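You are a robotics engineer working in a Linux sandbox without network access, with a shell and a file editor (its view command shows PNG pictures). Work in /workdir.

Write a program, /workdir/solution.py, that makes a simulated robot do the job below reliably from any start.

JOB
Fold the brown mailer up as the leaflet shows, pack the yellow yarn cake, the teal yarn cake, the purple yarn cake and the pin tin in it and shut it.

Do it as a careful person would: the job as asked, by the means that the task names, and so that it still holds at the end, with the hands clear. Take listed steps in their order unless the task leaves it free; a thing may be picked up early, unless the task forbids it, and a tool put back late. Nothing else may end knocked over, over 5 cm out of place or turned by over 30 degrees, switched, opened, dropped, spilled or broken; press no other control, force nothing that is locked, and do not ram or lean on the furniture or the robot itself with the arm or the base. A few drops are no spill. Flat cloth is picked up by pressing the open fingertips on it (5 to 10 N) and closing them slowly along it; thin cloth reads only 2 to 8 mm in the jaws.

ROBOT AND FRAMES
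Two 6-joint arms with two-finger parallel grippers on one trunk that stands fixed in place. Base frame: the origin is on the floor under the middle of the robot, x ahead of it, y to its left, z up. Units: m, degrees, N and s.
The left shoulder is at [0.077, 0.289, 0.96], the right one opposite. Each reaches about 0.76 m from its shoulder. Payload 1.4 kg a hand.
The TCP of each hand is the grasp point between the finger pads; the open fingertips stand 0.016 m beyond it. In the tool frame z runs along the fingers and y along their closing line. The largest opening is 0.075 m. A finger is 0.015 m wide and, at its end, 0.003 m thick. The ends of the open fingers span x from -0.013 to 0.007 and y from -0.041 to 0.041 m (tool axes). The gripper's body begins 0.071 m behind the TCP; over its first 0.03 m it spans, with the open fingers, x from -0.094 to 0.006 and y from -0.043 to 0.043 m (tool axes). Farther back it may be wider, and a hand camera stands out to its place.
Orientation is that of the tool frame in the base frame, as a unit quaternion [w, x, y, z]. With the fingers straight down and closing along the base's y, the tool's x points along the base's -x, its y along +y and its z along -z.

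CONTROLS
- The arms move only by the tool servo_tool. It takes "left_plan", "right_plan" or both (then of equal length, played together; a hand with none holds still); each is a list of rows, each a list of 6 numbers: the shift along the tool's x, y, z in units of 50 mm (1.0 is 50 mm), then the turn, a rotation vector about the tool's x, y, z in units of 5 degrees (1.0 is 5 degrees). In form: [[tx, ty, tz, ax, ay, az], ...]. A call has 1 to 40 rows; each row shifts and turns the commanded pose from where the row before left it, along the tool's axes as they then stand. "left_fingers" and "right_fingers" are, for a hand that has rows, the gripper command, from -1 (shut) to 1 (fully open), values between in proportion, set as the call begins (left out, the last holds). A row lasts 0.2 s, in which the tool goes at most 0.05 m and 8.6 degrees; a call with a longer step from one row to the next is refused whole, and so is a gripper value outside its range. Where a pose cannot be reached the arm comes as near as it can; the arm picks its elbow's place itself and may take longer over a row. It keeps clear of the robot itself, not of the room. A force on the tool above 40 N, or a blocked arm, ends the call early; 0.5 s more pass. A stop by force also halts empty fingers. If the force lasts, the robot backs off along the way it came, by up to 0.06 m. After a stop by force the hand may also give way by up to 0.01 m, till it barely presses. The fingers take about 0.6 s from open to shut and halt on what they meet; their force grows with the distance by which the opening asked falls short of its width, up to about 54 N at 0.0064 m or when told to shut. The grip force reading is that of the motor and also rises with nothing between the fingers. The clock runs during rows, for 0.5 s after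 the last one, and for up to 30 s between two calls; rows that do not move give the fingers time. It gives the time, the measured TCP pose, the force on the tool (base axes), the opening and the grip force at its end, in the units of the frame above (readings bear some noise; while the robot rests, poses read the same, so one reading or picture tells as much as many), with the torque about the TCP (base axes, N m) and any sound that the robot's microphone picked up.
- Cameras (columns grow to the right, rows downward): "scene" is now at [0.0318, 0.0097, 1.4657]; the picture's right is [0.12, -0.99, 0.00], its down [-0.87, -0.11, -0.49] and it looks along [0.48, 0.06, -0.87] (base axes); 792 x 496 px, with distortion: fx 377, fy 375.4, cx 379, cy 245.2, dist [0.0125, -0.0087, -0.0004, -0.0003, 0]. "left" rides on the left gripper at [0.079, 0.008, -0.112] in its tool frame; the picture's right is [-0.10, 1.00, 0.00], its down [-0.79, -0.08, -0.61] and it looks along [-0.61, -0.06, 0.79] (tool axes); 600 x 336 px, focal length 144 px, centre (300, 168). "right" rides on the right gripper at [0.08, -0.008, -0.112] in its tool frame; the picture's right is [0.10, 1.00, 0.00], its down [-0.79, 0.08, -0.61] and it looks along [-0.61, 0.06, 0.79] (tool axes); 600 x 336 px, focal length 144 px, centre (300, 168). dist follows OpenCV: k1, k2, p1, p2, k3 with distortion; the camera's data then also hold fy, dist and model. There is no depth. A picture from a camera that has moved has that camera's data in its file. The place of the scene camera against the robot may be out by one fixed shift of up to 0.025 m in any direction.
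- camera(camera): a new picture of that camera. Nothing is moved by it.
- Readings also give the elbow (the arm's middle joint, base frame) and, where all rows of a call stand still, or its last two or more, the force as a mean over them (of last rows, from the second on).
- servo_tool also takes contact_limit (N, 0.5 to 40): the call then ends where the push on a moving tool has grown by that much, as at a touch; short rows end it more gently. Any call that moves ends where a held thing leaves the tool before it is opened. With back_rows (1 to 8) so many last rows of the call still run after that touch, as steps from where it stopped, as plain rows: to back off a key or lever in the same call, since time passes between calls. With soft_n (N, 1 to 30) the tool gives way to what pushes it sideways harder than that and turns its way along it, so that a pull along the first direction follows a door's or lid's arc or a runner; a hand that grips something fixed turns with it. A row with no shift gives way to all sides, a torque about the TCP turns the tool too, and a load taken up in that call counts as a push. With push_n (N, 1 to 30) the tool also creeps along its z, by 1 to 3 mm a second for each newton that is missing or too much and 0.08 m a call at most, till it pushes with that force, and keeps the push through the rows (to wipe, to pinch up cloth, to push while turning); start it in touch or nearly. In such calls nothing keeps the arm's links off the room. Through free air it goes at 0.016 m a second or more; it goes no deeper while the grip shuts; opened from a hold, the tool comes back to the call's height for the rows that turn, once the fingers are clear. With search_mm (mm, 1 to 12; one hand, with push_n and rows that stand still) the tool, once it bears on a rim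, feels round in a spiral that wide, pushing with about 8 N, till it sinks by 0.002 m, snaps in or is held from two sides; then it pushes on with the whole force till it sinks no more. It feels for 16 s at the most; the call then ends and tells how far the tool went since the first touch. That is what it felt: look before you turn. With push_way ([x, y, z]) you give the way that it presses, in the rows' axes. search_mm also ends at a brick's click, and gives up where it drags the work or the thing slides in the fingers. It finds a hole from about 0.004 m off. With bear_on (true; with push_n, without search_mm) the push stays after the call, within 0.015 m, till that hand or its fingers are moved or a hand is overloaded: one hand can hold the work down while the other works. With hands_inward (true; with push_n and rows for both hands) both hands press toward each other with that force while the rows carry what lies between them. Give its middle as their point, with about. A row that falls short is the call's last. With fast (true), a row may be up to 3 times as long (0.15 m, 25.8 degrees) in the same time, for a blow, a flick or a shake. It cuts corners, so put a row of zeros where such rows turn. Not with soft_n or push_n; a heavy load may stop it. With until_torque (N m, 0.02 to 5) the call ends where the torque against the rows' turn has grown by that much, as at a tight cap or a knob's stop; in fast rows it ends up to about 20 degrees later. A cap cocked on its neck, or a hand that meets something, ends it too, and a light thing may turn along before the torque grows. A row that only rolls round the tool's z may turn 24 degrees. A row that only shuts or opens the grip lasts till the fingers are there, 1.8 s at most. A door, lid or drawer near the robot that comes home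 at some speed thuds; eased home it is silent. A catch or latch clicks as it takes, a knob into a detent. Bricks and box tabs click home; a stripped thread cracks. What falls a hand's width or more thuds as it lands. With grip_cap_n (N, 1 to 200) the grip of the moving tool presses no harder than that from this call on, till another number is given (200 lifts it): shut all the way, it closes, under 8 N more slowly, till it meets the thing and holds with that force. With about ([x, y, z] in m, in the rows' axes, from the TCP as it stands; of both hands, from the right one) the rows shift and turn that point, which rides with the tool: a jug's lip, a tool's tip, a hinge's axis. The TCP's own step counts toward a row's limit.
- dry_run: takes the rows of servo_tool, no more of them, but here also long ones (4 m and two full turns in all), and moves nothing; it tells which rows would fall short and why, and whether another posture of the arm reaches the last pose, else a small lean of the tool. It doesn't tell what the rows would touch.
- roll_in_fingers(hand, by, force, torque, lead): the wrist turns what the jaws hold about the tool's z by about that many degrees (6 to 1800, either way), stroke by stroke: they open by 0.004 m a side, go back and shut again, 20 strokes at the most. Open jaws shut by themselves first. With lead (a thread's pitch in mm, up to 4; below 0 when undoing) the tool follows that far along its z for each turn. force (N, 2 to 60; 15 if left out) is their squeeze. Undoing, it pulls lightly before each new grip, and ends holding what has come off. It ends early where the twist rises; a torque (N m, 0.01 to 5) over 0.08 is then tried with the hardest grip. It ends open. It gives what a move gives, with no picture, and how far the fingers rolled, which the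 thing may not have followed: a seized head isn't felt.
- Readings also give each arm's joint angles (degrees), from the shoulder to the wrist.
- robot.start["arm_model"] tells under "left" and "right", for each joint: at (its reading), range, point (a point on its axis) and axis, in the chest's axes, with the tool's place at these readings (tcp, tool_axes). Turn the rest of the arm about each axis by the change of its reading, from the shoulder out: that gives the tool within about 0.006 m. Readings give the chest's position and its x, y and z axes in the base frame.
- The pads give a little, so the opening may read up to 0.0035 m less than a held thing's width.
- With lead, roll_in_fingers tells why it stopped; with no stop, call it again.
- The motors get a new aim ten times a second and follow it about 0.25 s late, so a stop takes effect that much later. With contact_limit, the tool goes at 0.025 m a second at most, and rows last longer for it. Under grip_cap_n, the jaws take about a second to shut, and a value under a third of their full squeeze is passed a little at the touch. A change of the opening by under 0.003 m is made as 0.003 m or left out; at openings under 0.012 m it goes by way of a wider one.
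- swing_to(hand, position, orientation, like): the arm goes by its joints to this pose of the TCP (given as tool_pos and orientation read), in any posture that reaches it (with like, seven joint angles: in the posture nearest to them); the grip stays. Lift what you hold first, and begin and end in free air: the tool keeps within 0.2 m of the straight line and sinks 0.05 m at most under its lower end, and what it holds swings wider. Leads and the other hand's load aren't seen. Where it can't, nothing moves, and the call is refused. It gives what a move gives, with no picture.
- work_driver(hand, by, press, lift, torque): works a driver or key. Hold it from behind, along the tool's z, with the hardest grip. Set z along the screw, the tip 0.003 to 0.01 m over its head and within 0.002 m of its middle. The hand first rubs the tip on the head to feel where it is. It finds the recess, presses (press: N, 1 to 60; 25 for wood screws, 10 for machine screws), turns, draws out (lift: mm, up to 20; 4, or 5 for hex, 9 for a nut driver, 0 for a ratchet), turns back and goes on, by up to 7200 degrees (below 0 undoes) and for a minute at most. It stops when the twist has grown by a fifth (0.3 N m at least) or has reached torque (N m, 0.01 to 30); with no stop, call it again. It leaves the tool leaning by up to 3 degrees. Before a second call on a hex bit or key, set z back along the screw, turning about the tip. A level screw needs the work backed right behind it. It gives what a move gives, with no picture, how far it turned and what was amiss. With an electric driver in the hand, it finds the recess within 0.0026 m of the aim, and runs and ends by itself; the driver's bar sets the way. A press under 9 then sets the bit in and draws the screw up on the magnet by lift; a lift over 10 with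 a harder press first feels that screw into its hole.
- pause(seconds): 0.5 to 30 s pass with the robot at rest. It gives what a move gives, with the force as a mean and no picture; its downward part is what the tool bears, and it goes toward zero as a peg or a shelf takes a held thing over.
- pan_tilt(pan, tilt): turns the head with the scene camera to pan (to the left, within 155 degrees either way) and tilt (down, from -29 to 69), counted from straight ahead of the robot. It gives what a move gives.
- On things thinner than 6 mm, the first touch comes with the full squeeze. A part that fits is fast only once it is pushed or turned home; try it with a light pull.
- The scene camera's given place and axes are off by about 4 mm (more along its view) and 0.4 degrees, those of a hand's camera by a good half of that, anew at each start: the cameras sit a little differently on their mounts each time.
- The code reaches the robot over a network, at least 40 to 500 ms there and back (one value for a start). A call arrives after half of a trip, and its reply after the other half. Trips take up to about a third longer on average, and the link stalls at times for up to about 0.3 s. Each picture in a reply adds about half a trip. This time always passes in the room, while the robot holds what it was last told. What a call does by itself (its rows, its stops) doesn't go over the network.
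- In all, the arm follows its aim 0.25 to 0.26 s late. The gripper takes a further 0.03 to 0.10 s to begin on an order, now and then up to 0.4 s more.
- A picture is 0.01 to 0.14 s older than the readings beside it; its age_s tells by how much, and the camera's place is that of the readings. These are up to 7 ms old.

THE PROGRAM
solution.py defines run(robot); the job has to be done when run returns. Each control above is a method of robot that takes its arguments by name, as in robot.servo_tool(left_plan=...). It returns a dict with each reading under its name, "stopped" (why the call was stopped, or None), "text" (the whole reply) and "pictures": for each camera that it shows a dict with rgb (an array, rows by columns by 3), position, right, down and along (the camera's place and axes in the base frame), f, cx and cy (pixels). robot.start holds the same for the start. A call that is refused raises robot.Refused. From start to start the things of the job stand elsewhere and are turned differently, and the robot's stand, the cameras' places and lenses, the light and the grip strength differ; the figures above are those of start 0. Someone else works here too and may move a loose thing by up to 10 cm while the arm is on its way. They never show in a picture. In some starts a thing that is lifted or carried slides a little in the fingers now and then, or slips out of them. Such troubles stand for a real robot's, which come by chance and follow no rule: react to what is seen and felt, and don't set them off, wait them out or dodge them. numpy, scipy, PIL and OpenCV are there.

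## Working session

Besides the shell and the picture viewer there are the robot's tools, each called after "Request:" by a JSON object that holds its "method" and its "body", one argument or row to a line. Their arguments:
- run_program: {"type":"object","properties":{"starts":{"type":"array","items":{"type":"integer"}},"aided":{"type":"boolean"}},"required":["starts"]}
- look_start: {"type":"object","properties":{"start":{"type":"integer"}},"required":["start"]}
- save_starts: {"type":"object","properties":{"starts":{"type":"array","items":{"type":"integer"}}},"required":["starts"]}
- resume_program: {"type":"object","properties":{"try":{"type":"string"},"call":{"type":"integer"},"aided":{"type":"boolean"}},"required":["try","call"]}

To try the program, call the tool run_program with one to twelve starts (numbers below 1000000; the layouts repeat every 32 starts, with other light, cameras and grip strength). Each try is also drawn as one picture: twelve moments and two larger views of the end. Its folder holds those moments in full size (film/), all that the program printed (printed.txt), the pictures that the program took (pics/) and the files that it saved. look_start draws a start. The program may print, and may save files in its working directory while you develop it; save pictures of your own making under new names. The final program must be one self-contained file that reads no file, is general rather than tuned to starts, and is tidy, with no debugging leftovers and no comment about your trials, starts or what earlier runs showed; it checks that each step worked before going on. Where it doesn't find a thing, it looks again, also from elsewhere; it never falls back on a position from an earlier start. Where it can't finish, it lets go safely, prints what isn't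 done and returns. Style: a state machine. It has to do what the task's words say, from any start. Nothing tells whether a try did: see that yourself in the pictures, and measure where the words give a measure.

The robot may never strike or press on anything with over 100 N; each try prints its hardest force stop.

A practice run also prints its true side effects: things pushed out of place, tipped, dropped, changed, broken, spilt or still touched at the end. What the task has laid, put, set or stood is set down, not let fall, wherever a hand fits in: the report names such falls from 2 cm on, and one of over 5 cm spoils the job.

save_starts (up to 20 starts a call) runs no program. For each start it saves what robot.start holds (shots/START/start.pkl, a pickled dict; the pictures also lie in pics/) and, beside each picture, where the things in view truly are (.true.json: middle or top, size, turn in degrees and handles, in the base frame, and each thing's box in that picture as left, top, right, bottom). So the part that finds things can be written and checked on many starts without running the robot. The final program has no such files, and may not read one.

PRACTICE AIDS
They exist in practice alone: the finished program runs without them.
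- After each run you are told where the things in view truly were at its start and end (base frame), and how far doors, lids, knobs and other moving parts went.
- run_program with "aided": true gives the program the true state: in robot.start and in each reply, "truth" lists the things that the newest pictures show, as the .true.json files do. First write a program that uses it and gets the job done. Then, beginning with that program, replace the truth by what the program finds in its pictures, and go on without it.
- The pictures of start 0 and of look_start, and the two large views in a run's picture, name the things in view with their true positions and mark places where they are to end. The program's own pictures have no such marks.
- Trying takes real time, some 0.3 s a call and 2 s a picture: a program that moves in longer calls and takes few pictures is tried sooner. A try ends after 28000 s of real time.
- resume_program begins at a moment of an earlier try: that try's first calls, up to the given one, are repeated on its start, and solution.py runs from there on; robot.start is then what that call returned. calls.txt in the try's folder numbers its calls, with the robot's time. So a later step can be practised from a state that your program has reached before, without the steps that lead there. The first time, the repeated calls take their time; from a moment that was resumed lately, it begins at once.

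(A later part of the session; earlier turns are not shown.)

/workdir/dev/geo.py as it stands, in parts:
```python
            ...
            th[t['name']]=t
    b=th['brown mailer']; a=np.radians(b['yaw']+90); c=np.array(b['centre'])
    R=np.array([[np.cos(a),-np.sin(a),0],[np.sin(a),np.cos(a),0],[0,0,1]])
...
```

```bash
cd /workdir; cat > dev/lib.py <<'E'
import numpy as np, cv2, pickle, json
from scipy.spatial.transform import Rotation as Rot
np.set_printoptions(precision=4,suppress=True,linewidth=200)
def q2R(q): return Rot.from_quat([q[1],q[2],q[3],q[0]]).as_matrix()
def R2q(R):
    q=Rot.from_matrix(R).as_quat(); return [float(q[3]),float(q[0]),float(q[1]),float(q[2])]
def rot(ax,a): 
    ax=np.array(ax,float); return Rot.from_rotvec(ax/np.linalg.norm(ax)*np.radians(a)).as_matrix()
def rx(a): return rot([1,0,0],a)
def ry(a): return rot([0,1,0],a)
def rz(a): return rot([0,0,1],a)
DOWN=np.diag([-1.,1,-1])
def rv(R): return np.degrees(Rot.from_matrix(R).as_rotvec())
def V(*a): return np.array(a,float)
# kinematics
P0=np.array([[.06,.3,.96],[.08,.3,.96],[.08,.3,1.224],[.325,.3,1.284],[.399,.3,1.3235],[.4343,.3,1.284]])
Q0=np.array([0,0,90,0,90,0.])
LO=np.array([-148,-88,2,-88,2,-118.]);HI=np.array([173,118,175,88,178,118.])
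def fk(h,q,full=False):
    s=1 if h=='left' else -1
    A=np.array([[0,0,-s],[0,1,0],[0,1,0],[0,1,0],[0,0,s],[-s,0,0]],float)
    P=P0*[1,s,1]; R=np.eye(3); t=np.zeros(3); ps=[];ax=[]
    Rs=Rot.from_rotvec(A*np.radians(q-Q0)[:,None]).as_matrix()
    for j in range(6):
        ps.append(R@P[j]+t);ax.append(R@A[j])
        t=t+R@(P[j]-Rs[j]@P[j]);R=R@Rs[j]
    p=R@V(.5653,.3*s,1.24)+t; T=R@np.array([[0,0,-1],[0,1,0],[1,0,0.]]).T.T@np.eye(3) if False else R@np.array([[0,0,1],[0,1,0],[-1,0,0.]])
    if full: return p,T,np.array(ps),np.array(ax)
    return p,T
def jac(h,q):
    p,T,ps,ax=fk(h,q,True)
    return np.r_[np.cross(ax,p-ps).T,ax.T]
def ik(h,p,R,q0=None,it=60):
    s=1 if h=='left' else -1
    if q0 is None:
        yaw=-s*np.degrees(np.arctan2(p[1]-.3*s,p[0]-.06)); q0=V(yaw,45,90,45,90,0)
    q=q0.copy()
    for i in range(it):
        pp,T,ps,ax=fk(h,q,True)
        e=np.r_[p-pp,0.2*np.radians(rv(R@T.T))]
        if np.linalg.norm(e)<1e-5: break
        J=np.r_[np.cross(ax,pp-ps).T,0.2*ax.T]
        d=np.degrees(np.linalg.solve(J.T@J+1e-4*np.eye(6),J.T@e))
        d*=min(1,25/np.abs(d).max())
        q=np.clip(q+d,LO,HI)
    return q,np.linalg.norm(e)
def jq(r,h): return np.delete(np.array(r[h+'_joint angles'],float),2)
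def loadpic(path):
    d=json.load(open(path+'.json')); d={k:(np.array(v) if isinstance(v,list) else v) for k,v in d.items()}
    d['rgb']=cv2.imread(path+'.png')[:,:,::-1].copy(); return d
def project(pic,P,R=None,t=None):
    if R is None: R=np.array([pic['right'],pic['down'],pic['along']]).T; t=pic['position']
    c=(np.asarray(P)-t)@R
    x=c[...,0]/c[...,2];y=c[...,1]/c[...,2]
    if 'dist' in pic:
        k1,k2,p1,p2,k3=pic['dist'];r2=x*x+y*y;g=1+r2*(k1+r2*(k2+r2*k3))
        x,y=x*g+2*p1*x*y+p2*(r2+2*x*x),y*g+p1*(r2+2*y*y)+2*p2*x*y
    return np.stack([pic['f']*x+pic['cx'],pic.get('fy',pic['f'])*y+pic['cy']],-1)
class Bot:
    def __init__(s,robot):
        s.robot=robot;s.r=robot.start
        s.cmd={h:s.meas(h) for h in('left','right')}
        s.truth={}
        s.note(s.r)
    def note(s,r):
        for t in r.get('truth',[]) if isinstance(r.get('truth',[]),list) else r['truth']['things']: s.truth[t['name'].replace('brown mailer ','')]=t
    def meas(s,h): return np.array(s.r[h+'_tool_pos']),q2R(s.r[h+'_orientation'])
    def force(s,h): return np.array(s.r[h+'_ft_force'])
    def move(s,left=None,right=None,lf=None,rf=None,step=0.03,ang=7,hold=0,tag='',quiet=False,**k):
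        """left/right: list of (p,R) waypoints (same count)"""
        W={h:(w if isinstance(w,list) else [w]) for h,w in (('left',left),('right',right)) if w is not None}
        nw=len(next(iter(W.values()))); cur={h:s.cmd[h] for h in W}; seq={h:[] for h in W}
        for i in range(nw):
            n=1
            for h in W:
                p,R=W[h][i]; n=max(n,int(np.ceil(np.linalg.norm(p-cur[h][0])/step-1e-6)),int(np.ceil(np.linalg.norm(rv(cur[h][1].T@R))/ang-1e-6)))
            for h in W:
                p,R=W[h][i];p0,R0=cur[h];w=np.radians(rv(R0.T@R))
                for j in range(1,n+1): seq[h].append((p0+(p-p0)*j/n,R0@Rot.from_rotvec(w*j/n).as_matrix()))
                cur[h]=(np.array(p,float),R)
        for h in W: seq[h]+=[seq[h][-1]]*hold
        N=len(next(iter(seq.values())))
        for a in range(0,N,40):
            kw=dict(k)
            for h in W:
                rows=[];p0,R0=s.cmd[h]
                for p,R in seq[h][a:a+40]:
                    rows.append([float(v) for v in np.r_[R0.T@(p-p0)/0.05,rv(R0.T@R)/5]]);p0,R0=p,R
                kw[h+'_plan']=rows;s.cmd[h]=(p0,R0)
            if lf is not None: kw['left_fingers']=lf
            if rf is not None: kw['right_fingers']=rf
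            s.r=s.robot.servo_tool(**kw); s.note(s.r)
            if s.r['stopped']:
                for h in W: s.cmd[h]=s.meas(h)
                break
        if not quiet:
            for h in W: s.show(h,tag)
            ex=[l for l in s.r['text'].split('\n') if ':' not in l.split(' ')[0] and not l.startswith(('left_','right_','chest','head','left joints','right joints','truth'))]
            if ex or s.r['stopped']: print('   !',s.r['stopped'],ex)
        return s.r
    def show(s,h,tag=''):
        p,R=s.meas(h);c,C=s.cmd[h]
        f=lambda v,n=1: np.array2string(np.round(v,n),precision=n,separator=' ')
        print(f"{s.r['time']:.0f} {tag} {h[0]} p{f(p*1000)} d{f((p-c)*1000)} r{f(rv(R@C.T))} F{f(s.force(h))} w{s.r[h+'_width']*1000:.1f} q{f(jq(s.r,h),0)}")
    def pic(s,c):
        r=s.robot.camera(camera=c); s.note(r); s.last=r; return r['pictures'][c]
    def angles(s):
        return ' '.join(f"{''.join(w[0] for w in n.split())}:{t['now']:.0f}" for n,t in sorted(s.truth.items()) if 'now' in t)
E
cat > dev/rect.py <<'E'
import sys; sys.path.insert(0,'/workdir/dev')
from lib import *
d=pickle.load(open('shots/0/start.pkl','rb'))
for h in ['left','right']:
    p,T=fk(h,jq(d,h)); print(p-d[h+'_tool_pos'],rv(T@q2R(d[h+'_orientation']).T))
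E
python3 dev/rect.py
cat > solution.py <<'E'
import sys,time; sys.path.insert(0,'/workdir/dev')
from lib import *
def run(robot):
    t0=time.time()
    b=Bot(robot)
    print(type(robot.start.get('truth')), robot.start.keys())
    b.move(left=(V(.28,.36,1.0),DOWN),right=(V(.28,-.40,1.0),DOWN))
    b.pic('scene'); print(b.last.keys(), time.time()-t0)
    c=V(.44,-.056,.72)
    rec=[]
    for dx,dy,z,R in [(0,0,.16,DOWN),(.12,0,.16,DOWN),(.04,0,.06,DOWN),(.2,0,.06,DOWN),(.04,-.15,.06,DOWN),(.04,.12,.06,DOWN),(.04,0,.08,ry(-30)@DOWN),(.04,0,.08,ry(25)@DOWN),(.04,0,.08,rx(35)@DOWN),(.04,0,.08,rx(-25)@DOWN),(.04,0,.08,rz(70)@DOWN),(.04,0,.08,rz(-50)@DOWN),(.04,0,.06,DOWN)]:
        b.move(right=(c+V(dx,dy,z),R),rf=-1)
        rec.append((b.r,b.pic('right')))
    b.pic('scene')
    b.move(right=(c+V(0,-.12,.1),DOWN),left=(c+V(0,.08,.1),rx(-30)@rz(-90)@DOWN),lf=-1)
    b.pic('left');b.pic('right');b.pic('scene')
    pickle.dump(rec,open('/workdir/dev/rec1.pkl','wb'))
    print(time.time()-t0)
E
```

```text
[-0.      0.0001  0.0002] [-0.0066 -0.0094  0.0301]
[0.0003 0.0005 0.0001] [ 0.0313 -0.1067 -0.0445]
```

Request:
{"method": "run_program", "body": {
  "starts": [0],
  "aided": true
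}}

```text
start 0: the program ran to its end; ended at 38 s after 33 calls; force stops 0; side effects: none; picture: runs/004_start0/film.png
truly, at the start (base frame, m): brown mailer middle [0.44, -0.056, 0.721], turned -93.0 degrees; yellow yarn cake middle [0.592, -0.327, 0.734], turned -111.0 degrees; brown mailer inside top [0.444, -0.056, 0.723], turned -93.0 degrees; teal yarn cake middle [0.4, -0.329, 0.734], turned 134.0 degrees; purple yarn cake middle [0.432, 0.37, 0.734], turned -30.0 degrees; pin tin middle [0.512, 0.217, 0.73], turned 164.0 degrees; brown mailer left front ear middle [0.368, 0.067, 0.721], turned to -0.0 degrees (shut 90.0, open 0.0); brown mailer right front ear middle [0.354, -0.169, 0.721], turned to -0.0 degrees (shut 90.0, open 0.0); brown mailer left wall top middle [0.449, 0.099, 0.721], turned to 0.0 degrees (shut 90.0, open 0.0); brown mailer left outer wall middle [0.447, 0.069, 0.721], turned to -0.0 degrees (shut 90.0, open 0.0); brown mailer left inner wall middle [0.451, 0.128, 0.721], turned to 0.0 degrees (shut 90.0, open 0.0); brown mailer front wall middle [0.36, -0.051, 0.721], turned to 0.0 degrees (shut 90.0, open 0.0); brown mailer right outer wall middle [0.433, -0.18, 0.721], turned to -0.0 degrees (shut 90.0, open 0.0); brown mailer right wall top middle [0.431, -0.21, 0.721], turned to 0.0 degrees (shut 90.0, open 0.0); brown mailer right inner wall middle [0.429, -0.239, 0.721], turned to 0.0 degrees (shut 90.0, open 0.0); brown mailer left back ear middle [0.526, 0.058, 0.721], turned to 0.0 degrees (shut 90.0, open 0.0)
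truly, at the end (base frame, m): brown mailer middle [0.44, -0.056, 0.721], turned -93.0 degrees; yellow yarn cake middle [0.592, -0.327, 0.734], turned -111.0 degrees; brown mailer inside top [0.444, -0.056, 0.723], turned -93.0 degrees; teal yarn cake middle [0.4, -0.329, 0.734], turned 134.0 degrees; purple yarn cake middle [0.432, 0.37, 0.734], turned -30.0 degrees; pin tin middle [0.512, 0.217, 0.73], turned 164.0 degrees; brown mailer left outer wall middle [0.447, 0.069, 0.721], turned to -0.0 degrees (shut 90.0, open 0.0); brown mailer right front ear middle [0.354, -0.169, 0.721], turned to -0.0 degrees (shut 90.0, open 0.0); brown mailer left wall top middle [0.449, 0.099, 0.721], turned to 0.0 degrees (shut 90.0, open 0.0); brown mailer left front ear middle [0.368, 0.067, 0.721], turned to -0.0 degrees (shut 90.0, open 0.0); brown mailer left back ear middle [0.526, 0.058, 0.721], turned to 0.0 degrees (shut 90.0, open 0.0); brown mailer left inner wall middle [0.451, 0.128, 0.721], turned to 0.0 degrees (shut 90.0, open 0.0); brown mailer front wall middle [0.36, -0.051, 0.721], turned to 0.0 degrees (shut 90.0, open 0.0); brown mailer back wall middle [0.521, -0.06, 0.721], turned to -0.0 degrees (shut 90.0, open 0.0); brown mailer right outer wall middle [0.433, -0.18, 0.721], turned to -0.0 degrees (shut 90.0, open 0.0); brown mailer right wall top middle [0.431, -0.21, 0.721], turned to 0.0 degrees (shut 90.0, open 0.0)
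truly, parts that move: brown mailer left front ear turns from 90 (shut) to 0 (open) degrees: -0 at the start, -0 to -0 on the way, -0 at the end; brown mailer right front ear turns from 90 (shut) to 0 (open) degrees: -0 at the start, -0 to -0 on the way, -0 at the end; brown mailer left wall top turns from 90 (shut) to 0 (open) degrees: 0 at the start, 0 to 0 on the way, 0 at the end; brown mailer left outer wall turns from 90 (shut) to 0 (open) degrees: -0 at the start, -0 to -0 on the way, -0 at the end; brown mailer left inner wall turns from 90 (shut) to 0 (open) degrees: 0 at the start, 0 to 0 on the way, 0 at the end; brown mailer front wall turns from 90 (shut) to 0 (open) degrees: 0 at the start, 0 to 0 on the way, 0 at the end; brown mailer right outer wall turns from 90 (shut) to 0 (open) degrees: -0 at the start, -0 to -0 on the way, -0 at the end; brown mailer right wall top turns from 90 (shut) to 0 (open) degrees: 0 at the start, 0 to 0 on the way, 0 at the end
_model'])
2  l p[284.1 357.7 995.9] d[ 4.1 -2.3 -4.1] r[-0.2  0.1  1.7] F[0.9 0.3 0.1] w74.9 q[-12.   1. 100.  79.  90. -11.]
2  r p[ 279.  -395.7  998.6] d[-1.   4.3 -1.4] r[-0.2 -0.7 -1.6] F[-2.4  0.4 -2.6] w74.9 q[-20.   1.  99.  79.  90. -19.]
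dict_keys(['stopped', 'text', 'taken', 'truth', 'pictures']) 1.6713855266571045
6  r p[442.5 -54.7 884. ] d[2.5 1.3 4. ] r[ 1.5 -1.3  0.7] F[-5.1 -3.2 -1.7] w0.0 q[30. 54. 48. 76. 89. 29.]
7  r p[463.1 -47.9 884.2] d[-96.9   8.1   4.2] r[ 1.5 -1.3 -0.1] F[-4.9 -1.5 -0.3] w0.0 q[29. 65. 27. 86. 89. 29.]
   ! None ['right hand out of reach, approached as far as the arm can: row 1 (row 1: joint 4 at its end (1 is at the shoulder); short by 0.008 m and 0.0 degrees)']
9  r p[370.6 -64.4 766.9] d[-109.4   -8.4  -13.1] r[-1.7  3.8  0.3] F[ 3.9  2.3 -2.2] w0.0 q[33. 50. 83. 51. 89. 33.]
10  r p[493.5 -49.8 783.5] d[-146.5    6.2    3.5] r[ 1.3 -1.3 -0.5] F[-0.5 -0.2  1. ] w0.0 q[27. 81. 18. 80. 90. 28.]
   ! None ["right hand out of reach, approached as far as the arm can: row 5 (row 5: the arm can't take that pose from this posture; short by 0.024 m and 0.0 degrees)"]
13  r p[ 325.3 -203.8  774.5] d[-154.7    2.2   -5.5] r[-0.2  2.2 -0.8] F[ 2.7  1.2 -1. ] w0.0 q[ 17.  30. 118.  34.  90.  18.]
15  r p[336.4  69.5 786.6] d[-143.6    5.5    6.6] r[ 2.4 -1.3  0.9] F[-3.6 -4.  -0.1] w0.0 q[49. 56. 66. 55. 89. 48.]
17  r p[318.2 -58.5 789.3] d[-161.8   -2.5  -10.7] r[-1.2  3.7 -0.1] F[ 1.9  2.7 -1.1] w0.0 q[ 48.  24. 124.  15. 110.  44.]
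19  r p[338.8 -52.6 796.9] d[-141.2    3.4   -3.1] r[-0.1 -3.7 -0.1] F[-4.3 -2.4 -0.6] w0.0 q[33. 58. 68. 72. 79. 31.]
21  r p[320.8 -62.  787.7] d[-159.2   -6.   -12.3] r[-3.3  2.4  0.3] F[ 3.1  2.1 -2. ] w0.0 q[ 26.  32. 120.  16.  61.  30.]
24  r p[334.4 -49.  799. ] d[-145.6    7.    -1. ] r[ 3.4 -0.4  0.2] F[-3.4 -4.8 -0.5] w0.0 q[ 45.  53.  73.  70. 106.  47.]
27  r p[329.1 -59.2 791. ] d[-150.9   -3.2   -9. ] r[-2.4  0.2 -2.2] F[ 3.7  3.2 -1.8] w0.0 q[ 45.  41.  94.  47.  92. -23.]
31  r p[325.3 -58.1 790.9] d[-154.7   -2.1   -9.1] r[-1.5  0.6  2.5] F[ 3.1  2.2 -0.9] w0.0 q[ 36.  33. 107.  41.  91.  83.]
34  r p[332.  -59.1 783.2] d[-148.    -3.1    3.2] r[-0.1 -1.1 -2.6] F[-2.5 -2.9  1. ] w0.0 q[ 37.  39. 100.  41.  91.  40.]
37  l p[436.9  32.8 821.5] d[-3.1  8.8  1.5] r[1.4 0.7 2.3] F[-3.8  2.8  0.1] w0.0 q[ 31.  40.  88.  36.  66. -53.]
37  r p[ 290.9 -175.3  815.3] d[-149.1    0.7   -4.7] r[-1.   0.1 -0.5] F[ 2.3  2.4 -1.3] w0.0 q[ 25.  19. 123.  39.  91.  25.]
22.81802535057068
```

```bash
cd /workdir; cat > dev/last.sh <<'E'
ls -d /workdir/runs/* | sort -V | tail -1
E
ls $(sh dev/last.sh)/pics | grep png | tr '\n' ' '; ls dev
```

```text
000_left.png 000_right.png 000_scene.png 002_scene.png 004_right.png 006_right.png 009_right.png 011_right.png 013_right.png 016_right.png 018_right.png 020_right.png 023_right.png 025_right.png 028_right.png 030_right.png 033_right.png 034_scene.png 036_left.png 037_right.png 038_scene.png __pycache__
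a.png
b.png
geo.py
k0.py
last.sh
lib.py
m.png
rec1.pkl
rect.py
```

```bash
cd /workdir; cat > dev/mont.py <<'E'
import sys,glob,os
from PIL import Image, ImageDraw
# usage: mont.py run cols scale [crop l,t,r,b] names...
runs=sorted(glob.glob('/workdir/runs/*'),key=lambda p:int(os.path.basename(p).split('_')[0]))
run=runs[int(sys.argv[1])] if sys.argv[1].startswith('-') else glob.glob(f'/workdir/runs/{int(sys.argv[1]):03d}_*')[0]
cols=int(sys.argv[2]);sc=float(sys.argv[3]);names=sys.argv[4:];crop=None
if ',' in names[0]: crop=tuple(map(int,names[0].split(',')));names=names[1:]
fs=[]
for n in names:
    sl=slice(None)
    if ':' in n:
        n,*a=n.split(':'); sl=slice(*[int(x) if x else None for x in a])
    fs+=sorted(glob.glob(f'{run}/pics/*{n}*.png'),key=lambda p:int(os.path.basename(p).split('_')[0]))[sl]
ims=[]
for f in fs:
    im=Image.open(f).convert('RGB')
    if crop and ('scene' in f or not any('scene' in g for g in fs)): im=im.crop(crop)
    im=im.resize((int(im.width*sc),int(im.height*sc)),Image.LANCZOS); ImageDraw.Draw(im).text((3,3),os.path.basename(f)[:-4],fill=(255,0,0)); ims.append(im)
w=max(i.width for i in ims);h=max(i.height for i in ims)
M=Image.new('RGB',(w*min(cols,len(ims)),h*((len(ims)+cols-1)//cols)))
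for i,im in enumerate(ims): M.paste(im,(i%cols*w,i//cols*h))
M.save('/workdir/dev/m.png'); print(run,M.size,len(ims))
E
python3 dev/mont.py 4 2 1.2 004_right 011_right 036_left 037_right
```

```text
/workdir/runs/004_start0 (1440, 806) 4
```

View /workdir/dev/m.png

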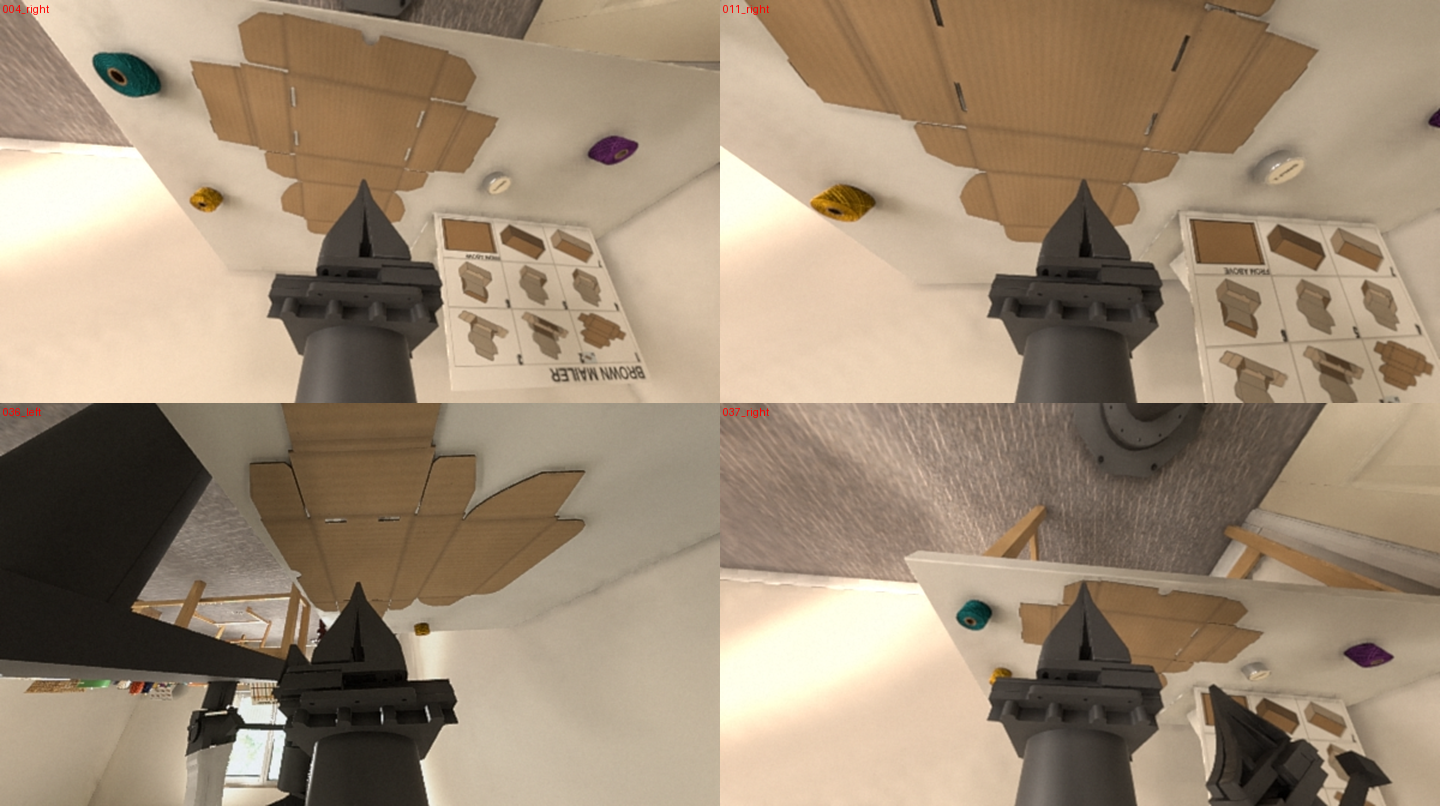

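```bash
cd /workdir; cat > dev/rect.py <<'E'
import sys; sys.path.insert(0,'/workdir/dev')
from lib import *
# rough PnP from hand-picked hinge crossings in the scene picture
def rect(pic,R,t,z=3,S=3.0):
    X,Y=np.meshgrid(np.arange(280,-130,-1/S),np.arange(230,-230,-1/S),indexing='ij')
    P=np.stack([X,Y,0*X+z],-1)/1000
    uv=project(pic,P,R,t).astype(np.float32)
    im=cv2.remap(pic['rgb'],uv[...,0],uv[...,1],cv2.INTER_CUBIC)
    return im
pic=loadpic('runs/003_start0/pics/004_scene')
B=rz(-3.2);c=V(.44,-.056,.72)
R=B.T@np.array([pic['right'],pic['down'],pic['along']]).T;t=B.T@(pic['position']-c)
im=rect(pic,R,t);S=3
for x in range(-120,280,20):
    cv2.line(im,(0,(280-x)*S),(im.shape[1],(280-x)*S),(0,0,255) if x%100==0 else (120,120,255),1); cv2.putText(im,str(x),(2,(280-x)*S),0,.45,(255,0,0))
for y in range(-220,230,20):
    cv2.line(im,((230-y)*S,0),((230-y)*S,im.shape[0]),(0,0,255) if y%100==0 else (120,120,255),1); cv2.putText(im,str(y),((230-y)*S,12),0,.45,(255,0,0))
cv2.imwrite('dev/m.png',im[:,:,::-1])
E
python3 dev/rect.py
```

```text
(no output)
```

View /workdir/dev/m.png

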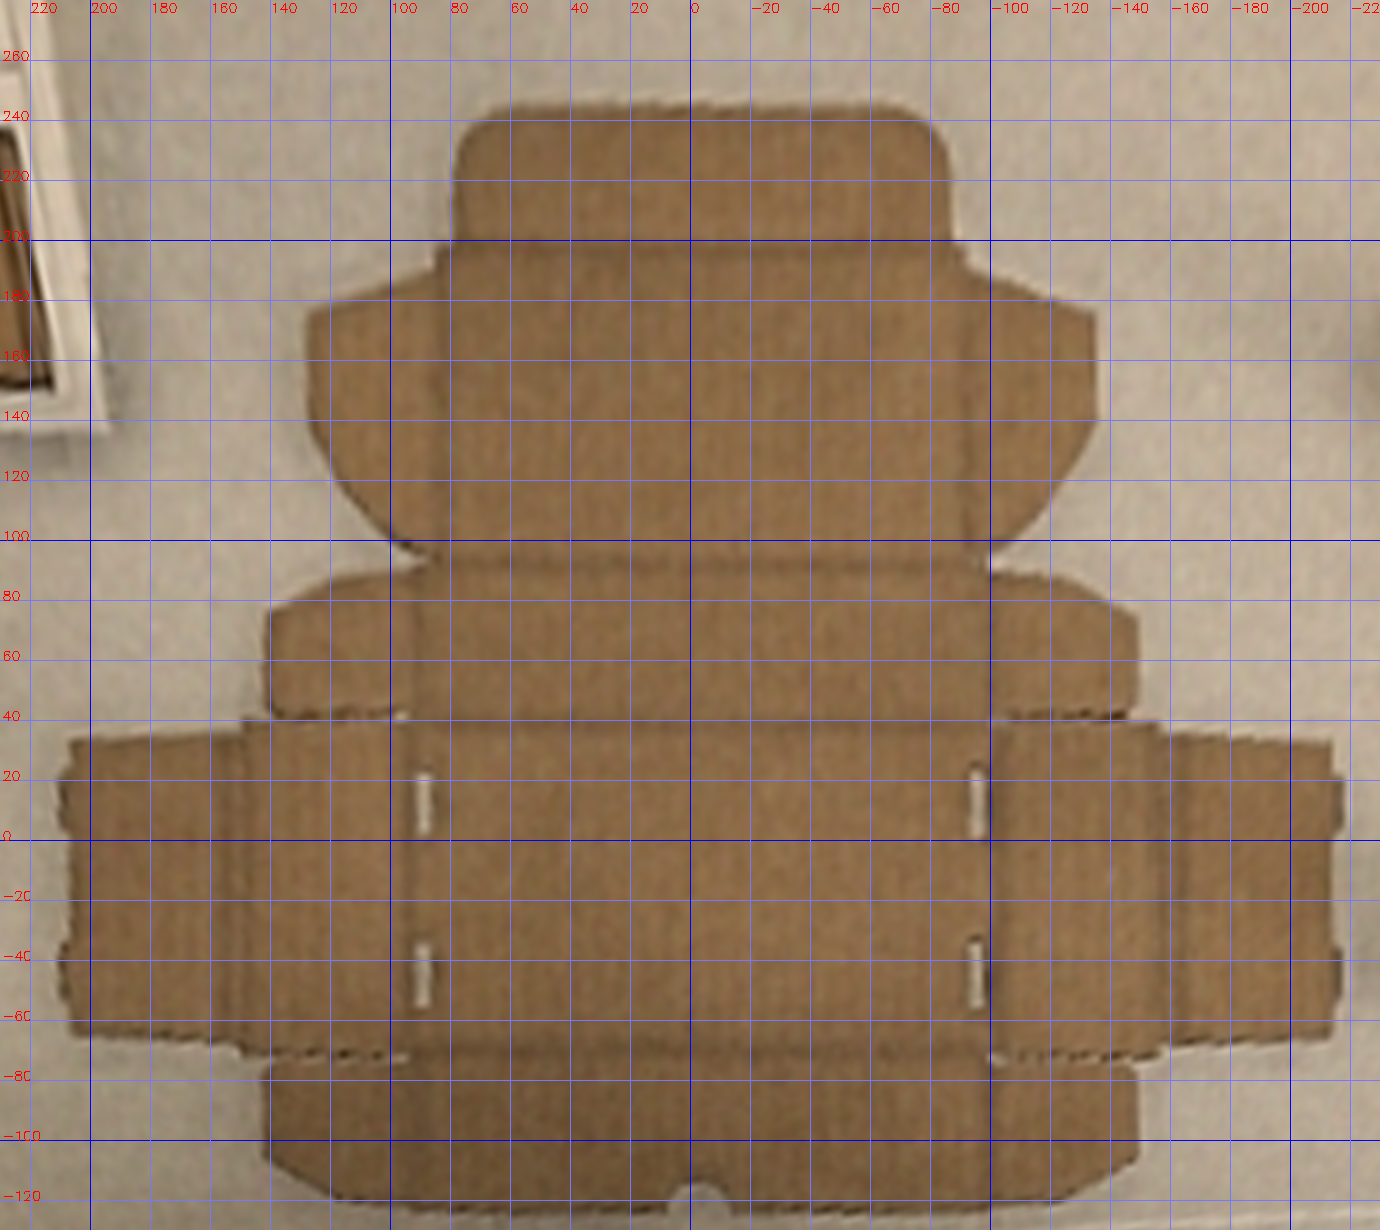

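```bash
cd /workdir; cat > dev/model.py <<'E'
from lib import *
TH=0.003
def _sym(half): return half+[(x,-y) for x,y in half[::-1]]
def _panels():
    P={}
    P['base']=(None,None,None,_sym([(-54,98.2),(54,98.2)]))
    P['front']=('base',(-54,0),(0,1),_sym([(-97.5,2),(-100,7.5),(-106.5,10.5),(-106.5,95),(-54,95)]))
    P['back']=('base',(54,0),(0,-1),_sym([(54,95),(107,95)]))
    P['lid']=('back',(107,0),(0,-1),_sym([(107,87.2),(211.5,87.2)]))
    P['tuck']=('lid',(211.5,0),(0,-1),_sym([(211.5,82),(238,82),(248,79.3),(255.3,72),(258,62)]))
    for n,s in(('L',1),('R',-1)):
        m=lambda pts:[(x,s*y) for x,y in pts]
        P['outer'+n]=('base',(0,s*98.2),(s,0),m([(-54,98.2),(-54,151.3),(54,151.3),(54,98.2)]))
        P['top'+n]=('outer'+n,(0,s*151.3),(s,0),m([(-51.5,151.3),(-51.5,158.1),(51.5,158.1),(51.5,151.3)]))
        P['inner'+n]=('top'+n,(0,s*158.1),(s,0),m([(-51.5,158.1),(-48.5,208.5),(-38,208.5),(-37,212),(-19,212),(-18,208.5),(18,208.5),(19,212),(37,212),(38,208.5),(48.5,208.5),(51.5,158.1)]))
        ear=[(57,95),(57,140),(61,144),(90,144),(102.5,122),(105,95)]
        P['fear'+n]=('front',(0,s*95),(s,0),m([(-x,y) for x,y in ear]))
        P['bear'+n]=('back',(0,s*95),(s,0),m(ear))
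        P['wing'+n]=('lid',(0,s*87.2),(s,0),m([(109,87.2),(111,97),(120,109),(135,122),(155,131),(191,131),(205,87.2)]))
    out={}
    for n,(par,piv,ax,pts) in P.items():
        pts=np.array(pts)/1000
        if np.sum(pts[:,0]*np.roll(pts[:,1],-1)-pts[:,1]*np.roll(pts[:,0],-1))<0: pts=pts[::-1]
        out[n]=dict(parent=par,pivot=None if par is None else V(piv[0]/1000,piv[1]/1000,TH/2),axis=None if par is None else V(*ax,0),pts=pts)
    return out
PANELS=_panels()
TRUE={'front wall':'front','back wall':'back','lid':'lid','tuck flap':'tuck'}
for a,n in(('left','L'),('right','R')):
    TRUE.update({a+' outer wall':'outer'+n,a+' wall top':'top'+n,a+' inner wall':'inner'+n,a+' front ear':'fear'+n,a+' back ear':'bear'+n,a+' lid wing':'wing'+n})
def frames(ang):
    F={}
    for n,p in PANELS.items():
        if p['parent'] is None: F[n]=(np.eye(3),np.zeros(3));continue
        R,t=F[p['parent']];a=ang.get(n,0)
        if a:
            Q=rot(p['axis'],a);F[n]=(R@Q,t+R@(p['pivot']-Q@p['pivot']))
        else: F[n]=(R,t)
    return F
def on(ang,n,x,y,z=1.5):
    R,t=frames(ang)[n];return R@V(x,y,z)/1000+t
def _samples(step=0.005):
    S={}
    for n,p in PANELS.items():
        P=[];T=[]
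        for a,b in zip(p['pts'],np.roll(p['pts'],-1,0)):
            L=np.linalg.norm(b-a)
            if L<0.007: continue
            k=max(1,int(round(L/step)))
            for i in range(k):
                q=a+(b-a)*(i+.5)/k
                for z in(0,TH): P.append([*q,z]);T.append([*(b-a)/L,0])
        S[n]=(np.array(P),np.array(T))
    return S
SAMP=_samples()
def cam_of(pic): return np.array([pic['right'],pic['down'],pic['along']]).T,np.array(pic['position'])
def orth(R):
    u,_,v=np.linalg.svd(R);return u@v
def polys(pic,R,t,ang):
    out=[]
    for n,(Q,o) in frames(ang).items():
        pts=PANELS[n]['pts']
        lay=[]
        for z in(0,TH):
            W=np.c_[pts,np.full(len(pts),z)]@Q.T+o
            d=(W-t)@R[:,2]
            if d.min()<0.01:
                if d.max()<0.01: continue
                W2=[]
                for i in range(len(W)):
                    j=(i+1)%len(W)
                    if d[i]>=0.01: W2.append(W[i])
                    if (d[i]>=0.01)!=(d[j]>=0.01): W2.append(W[i]+(W[j]-W[i])*(0.01-d[i])/(d[j]-d[i]))
                W=np.array(W2)
            lay.append(project(pic,W,R,t));out.append(lay[-1])
        if len(lay)==2 and len(lay[0])==len(lay[1])==len(pts):
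            for i in range(len(pts)): out.append(np.array([lay[0][i-1],lay[0][i],lay[1][i],lay[1][i-1]]))
    return out
def render(pic,R,t,ang,S=3):
    h,w=pic['rgb'].shape[:2];M=np.zeros((h*S,w*S),np.uint8)
    for p in polys(pic,R,t,ang): cv2.fillPoly(M,[np.round(((p+.5)*S-.5)*8).astype(np.int32)],1,shift=3)
    return M
def sample(im,uv):
    sh=uv.shape[:-1];u=uv.reshape(-1,2).astype(np.float32);n=len(u);pad=(-n)%256
    u=np.r_[u,np.zeros((pad,2),np.float32)].reshape(-1,256,2)
    o=cv2.remap(im,u[...,0],u[...,1],cv2.INTER_LINEAR,borderMode=cv2.BORDER_REPLICATE)
    return o.reshape(n+pad,-1)[:n].reshape(*sh,*im.shape[2:])
def silhouette(pic,R,t,ang):
    F=frames(ang);M=render(pic,R,t,ang);h,w=pic['rgb'].shape[:2];out=[]
    for n,(P,T) in SAMP.items():
        Q,o=F[n];W=P@Q.T+o
        uv=project(pic,W,R,t);d=project(pic,W+1e-4*T@Q.T,R,t)-uv;d/=np.linalg.norm(d,axis=1)[:,None]+1e-12
        nn=np.c_[d[:,1],-d[:,0]]
        ok=((W-t)@R[:,2]>0.02)&(uv[:,0]>4)&(uv[:,0]<w-5)&(uv[:,1]>4)&(uv[:,1]<h-5)
        at=lambda k:sample(M,(uv+k*nn+.5)*3-.5)>0
        a=~(at(.8)|at(1.5)|at(3))&at(-2);b=~(at(-.8)|at(-1.5)|at(-3))&at(2)
        nn[b]*=-1;ok&=a|b
        # of the two faces keep the one farther out
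        far=np.einsum('ij,ij->i',uv[1::2]-uv[::2],nn[::2]*ok[::2,None]+nn[1::2]*ok[1::2,None])>0
        both=ok[::2]&ok[1::2];ok[::2]&=~(both&far);ok[1::2]&=~(both&~far)
        out+= [(n,P[i],uv[i],nn[i]) for i in np.nonzero(ok)[0]]
    return out
def chroma(rgb):
    f=rgb.astype(np.float32)+4;return np.log(f[...,0]/f[...,2])
def find_edges(pic,uv,nn,rng):
    im=pic['rgb'].astype(np.float32)
    s=np.arange(-rng-3,rng+3.01,.5);tt=np.c_[-nn[:,1],nn[:,0]]
    C=sum(sample(im,uv[:,None]+s[None,:,None]*nn[:,None]+k*tt[:,None]) for k in(-1,0,1))/3
    inn=(C[:,:-12]+C[:,1:-11]+C[:,2:-10])/3;out=(C[:,12:]+C[:,11:-1]+C[:,10:-2])/3
    ss=s[6:-6]
    dch=chroma(inn)-chroma(out)
    good=(dch>0.2)&(out[...,2]>inn[...,2]*1.15)&(inn.sum(-1)>60)
    B=C[...,2];g=(B[:,7:-5]+B[:,8:-4]-B[:,5:-7]-B[:,4:-8])/(out[...,2]+1)
    sc=np.where(good,g,0)*np.exp(-.5*(ss/rng)**2)
    i=sc.argmax(1);k=np.arange(len(uv));ok=(sc[k,i]>0.15)&(i>0)&(i<len(ss)-1)
    i=np.clip(i,1,len(ss)-2);a,b,c=g[k,i-1],g[k,i],g[k,i+1]
    off=ss[i]+.5*np.clip(.5*(a-c)/np.minimum(a-2*b+c,-1e-6),-1,1)
    return off,ok
def fit(pic,R,t,ang={},ranges=(14,9,5,3,2.5),prior=(0.03,8)):
    """camera pose in the box frame"""
    R=orth(R);x=np.zeros(6)
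    def pose(x): return Rot.from_rotvec(x[3:]).as_matrix()@R,t+x[:3]
    W0=np.r_[[1/prior[0]]*3,[1/np.radians(prior[1])]*3];F=frames(ang)
    for rng in ranges:
        sil=silhouette(pic,*pose(x),ang)
        W=np.array([F[n][0]@p+F[n][1] for n,p,_,_ in sil]);uv=np.array([s[2] for s in sil]);nn=np.array([s[3] for s in sil])
        off,ok=find_edges(pic,uv,nn,rng);W,tg,nn=W[ok],(uv+off[:,None]*nn)[ok],nn[ok]
        res=lambda x:np.einsum('ij,ij->i',project(pic,W,*pose(x))-tg,nn)
        for it in range(5):
            r=res(x);J=np.array([(res(x+d)-r)/1e-5 for d in np.eye(6)*1e-5]).T
            w=1/(1+(r/(rng/4))**2)
            H=(J.T*w)@J+np.diag(W0**2);x=x-np.linalg.solve(H,J.T@(w*r)+W0**2*x)
    r=res(x)
    return *pose(x),dict(n=int(ok.sum()),of=len(ok),rms=float(np.sqrt(np.mean(np.minimum(r*r,1)))),H=H,W=W,r=r,tg=tg,nn=nn)
def draw(pic,R,t,ang,S=2,info=None):
    im=cv2.resize(pic['rgb'],None,fx=S,fy=S,interpolation=cv2.INTER_CUBIC)
    for n,(Q,o) in frames(ang).items():
        W=np.c_[PANELS[n]['pts'],np.full(len(PANELS[n]['pts']),TH/2)]@Q.T+o
        if ((W-t)@R[:,2]).min()>0.01: cv2.polylines(im,[np.round(((project(pic,W,R,t)+.5)*S-.5)*8).astype(np.int32)],True,(0,0,255),1,cv2.LINE_AA,3)
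    if info is not None:
        for p in info['tg']: cv2.circle(im,tuple(np.round((p+.5)*S-.5).astype(int)),1,(0,255,0),-1)
    return im
E
cat > dev/t1.py <<'E'
import sys,time; sys.path.insert(0,'/workdir/dev')
from model import *
rec=pickle.load(open('dev/rec1.pkl','rb'))
B=rz(-3.2);c=V(.44,-.056,.72)
ims=[]
for r,pic in rec:
    R0,t0=cam_of(pic);t1=time.time()
    R,t,info=fit(pic,B.T@R0,B.T@(t0-c),ranges=(20,14,9,5,3,2.5))
    R1,t1_=B@R,B@t+c;dR=R1@orth(R0).T;tcp=np.array(r['right_tool_pos'])
    print(info['n'],info['of'],round(info['rms'],2),'cam',(t1_-t0)*1000,'rot',rv(dR),'tcp',(t1_+dR@(tcp-t0)-tcp)*1000,jq(r,'right'),round(time.time()-t1,2))
    ims.append(draw(pic,R,t,{},2,info))
cv2.imwrite('dev/m.png',np.vstack([ims[0],ims[3]])[:,:,::-1])
for f in ['003_start0/pics/004_scene','004_start0/pics/002_scene']:
    pic=loadpic('runs/'+f);R0,t0=cam_of(pic)
    R,t,info=fit(pic,B.T@R0,B.T@(t0-c),prior=(.02,.5));print(info['n'],info['of'],info['rms'],(B@t+c-t0)*1000,rv(B@R@orth(R0).T))
E
python3 dev/t1.py
```

```text
256 294 0.34 cam [-6.1503 -2.1682 -0.1499] rot [ 0.7869 -1.8167 -0.108 ] tcp [-2.6589 -0.8241  2.681 ] [29.7 53.6 48.2 76.3 89.3 29. ] 0.05
221 249 0.32 cam [-5.5763  2.5303  5.7623] rot [ 1.7108 -3.5975  0.0364] tcp [ 1.2571  5.8383 11.5207] [29.2 64.6 27.2 86.3 89.3 29.3] 0.05
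177 282 0.37 cam [-5.3003 -3.9932 -0.273 ] rot [ 0.4421 -1.0269 -0.1632] tcp [-3.2157 -3.3035  1.034 ] [33.4 50.5 82.8 50.8 89.4 33. ] 0.05
178 225 0.38 cam [ 3.3041  3.8267 12.5815] rot [ 2.631  -5.239   0.1036] tcp [12.8477  8.7885 21.1283] [27.4 80.9 17.7 79.7 89.5 28. ] 0.05
179 281 0.27 cam [-5.1845 -2.4769  0.372 ] rot [ 0.539  -1.6164  0.0304] tcp [-1.9972 -1.3726  2.5768] [ 17.   30.  117.9  34.3  89.6  17.7] 0.05
188 280 0.31 cam [-4.8287 -1.8891 -0.9187] rot [ 1.0546 -1.3197 -0.1107] tcp [-2.2749 -0.034   1.2942] [48.9 56.1 66.1 55.2 89.4 48. ] 0.05
223 270 0.21 cam [-9.3556 -2.1034  1.0473] rot [ 0.8377 -0.7883  0.2412] tcp [-8.5055 -0.6785  2.7517] [ 47.6  23.6 123.6  15.  109.9  44.1] 0.05
203 289 0.32 cam [-5.4429 -1.4202 -2.1668] rot [ 0.6689 -2.1373 -0.0064] tcp [-0.4102  0.1504 -0.708 ] [33.1 57.7 68.2 72.2 78.7 31.4] 0.05
182 278 0.35 cam [-7.0116 -3.9912  0.5637] rot [ 0.0195 -1.2838  0.0895] tcp [-5.0453 -3.8439  2.2479] [ 25.9  31.6 119.6  15.9  60.7  29.8] 0.05
190 281 0.27 cam [-4.4962 -0.1652 -2.4011] rot [ 1.6606 -1.6678 -0.3386] tcp [-1.5685  2.4485 -0.9161] [ 44.6  52.8  72.8  69.5 105.6  46.6] 0.05
180 244 0.41 cam [-4.2999 -3.1852  0.7034] rot [ 0.7264 -1.4272 -0.1918] tcp [-1.2298 -1.8204  2.1751] [ 45.2  40.8  94.2  46.8  91.5 -22.6] 0.05
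206 283 0.31 cam [-7.7931 -1.9418  2.4873] rot [ 0.7616 -1.3588  0.4516] tcp [-4.7271 -0.0148  3.1145] [ 35.7  33.2 106.9  41.2  90.8  83.2] 0.05
180 280 0.31 cam [-4.7617 -2.4031  0.6881] rot [ 0.7093 -1.5256 -0.5155] tcp [-1.8125 -1.8006  2.9633] [37.4 38.6 99.5 41.1 90.7 40. ] 0.05
288 288 0.22676256719712257 [19.1424  1.2598 -7.4874] [-0.0093 -0.0322  0.1076]
286 286 0.225581297947935 [19.1813  1.5354 -7.3711] [-0.0202 -0.0245  0.1016]
```

View /workdir/dev/m.png

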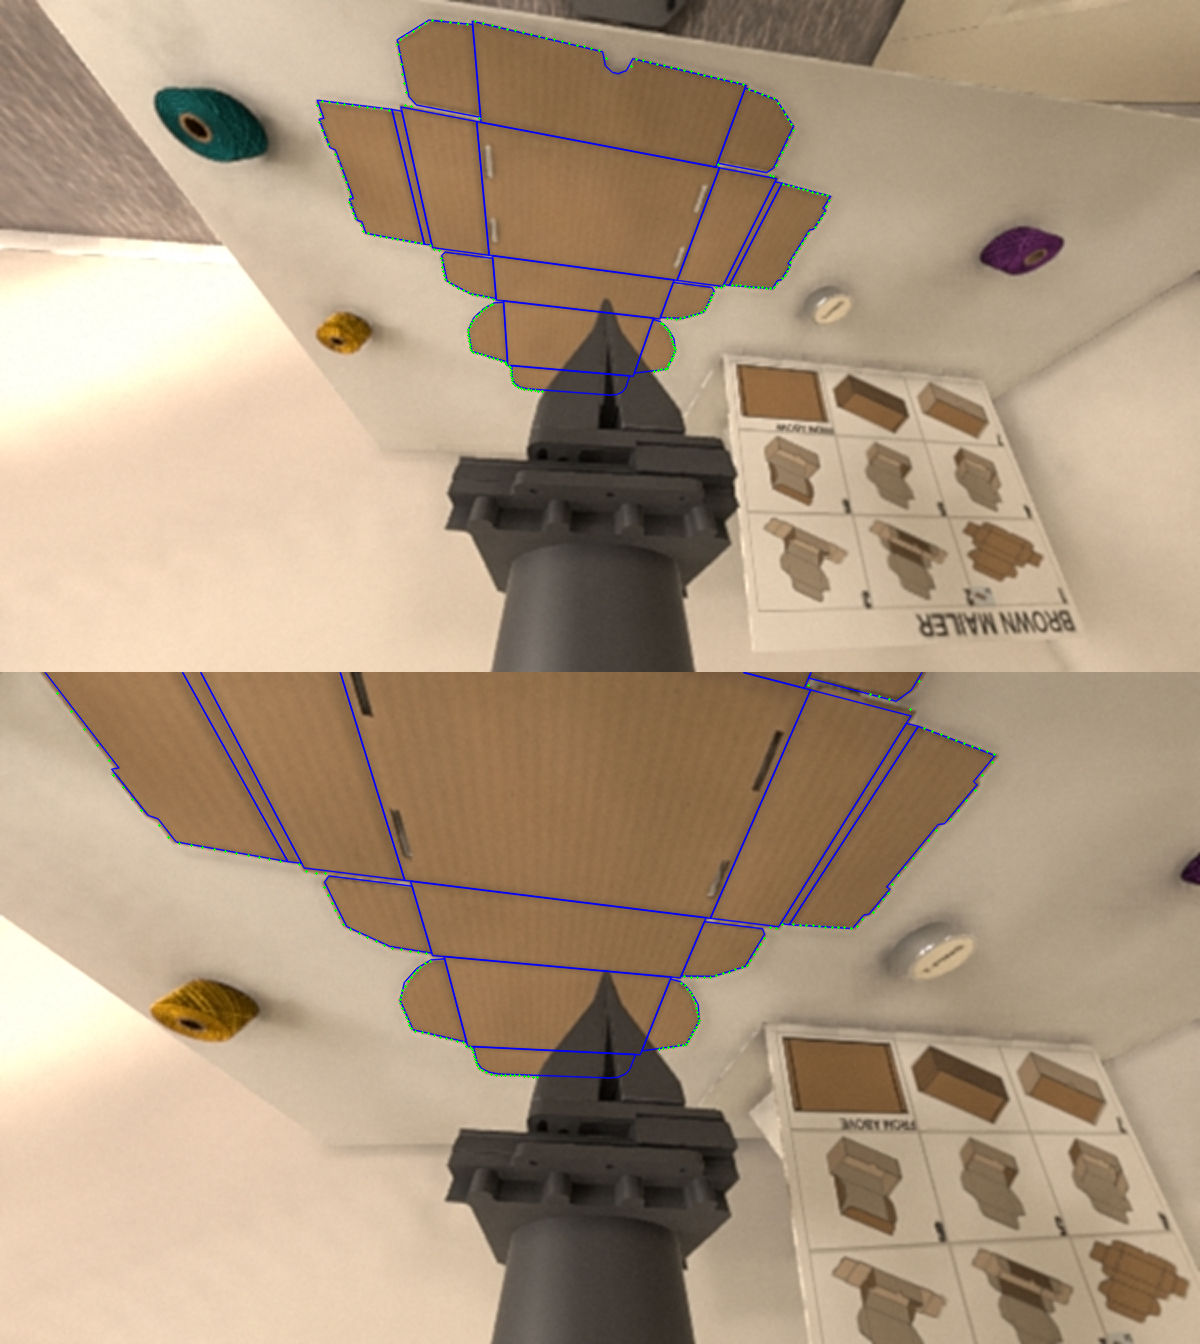

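```bash
cd /workdir; cat > solution.py <<'E'
import sys,time; sys.path.insert(0,'/workdir/dev')
from lib import *
def run(robot):
    b=Bot(robot)
    m=b.truth['brown mailer'];c=V(*m['centre'][:2],.72)
    rng=np.random.default_rng(1)
    park={'left':(V(.26,.36,.98),DOWN),'right':(V(.26,-.38,.98),DOWN)}
    b.move(**park,lf=-1,rf=-1,quiet=True)
    rec=[];sc=b.pic('scene')
    for h,s in(('right',-1),('left',1)):
        n=0
        while n<26:
            p=c+V(rng.uniform(-.05,.13),s*rng.uniform(-.1,.17),rng.uniform(.06,.14))
            R=rot([rng.normal(),rng.normal(),0],rng.uniform(0,40))@rz(rng.uniform(-80,80)-s*30)@DOWN
            q,e=ik(h,p,R)
            if e>1e-4 or (q<LO+8).any() or (q>HI-8).any() or q[2]<25: continue
            ok=True;p0,R0=b.cmd[h]
            for f in (.25,.5,.75):
                q2,e=ik(h,p0+(p-p0)*f,R0@Rot.from_rotvec(np.radians(rv(R0.T@R))*f).as_matrix())
                if e>1e-4 or (q2<LO+5).any() or (q2>HI-5).any(): ok=False
            if not ok: continue
            n+=1;q0=jq(b.r,h)
            b.move(**{h:(p,R)},quiet=True);r1=b.r
            if 'reach' in r1['text'] or 'leant' in r1['text'] or r1['stopped']: print(h,n,r1['text'][-400:])
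            b.move(**{h:(p,R)},hold=3,quiet=True)
            rec.append(dict(h=h,q0=q0,cmd=(p,R),r1=r1,r=b.r,pic=b.pic(h)))
        b.move(**{h:park[h]},quiet=True)
    pickle.dump((m,sc,rec),open(f'/workdir/dev/cal_{c[0]:.3f}.pkl','wb'))
E
```

```text
(no output)
```

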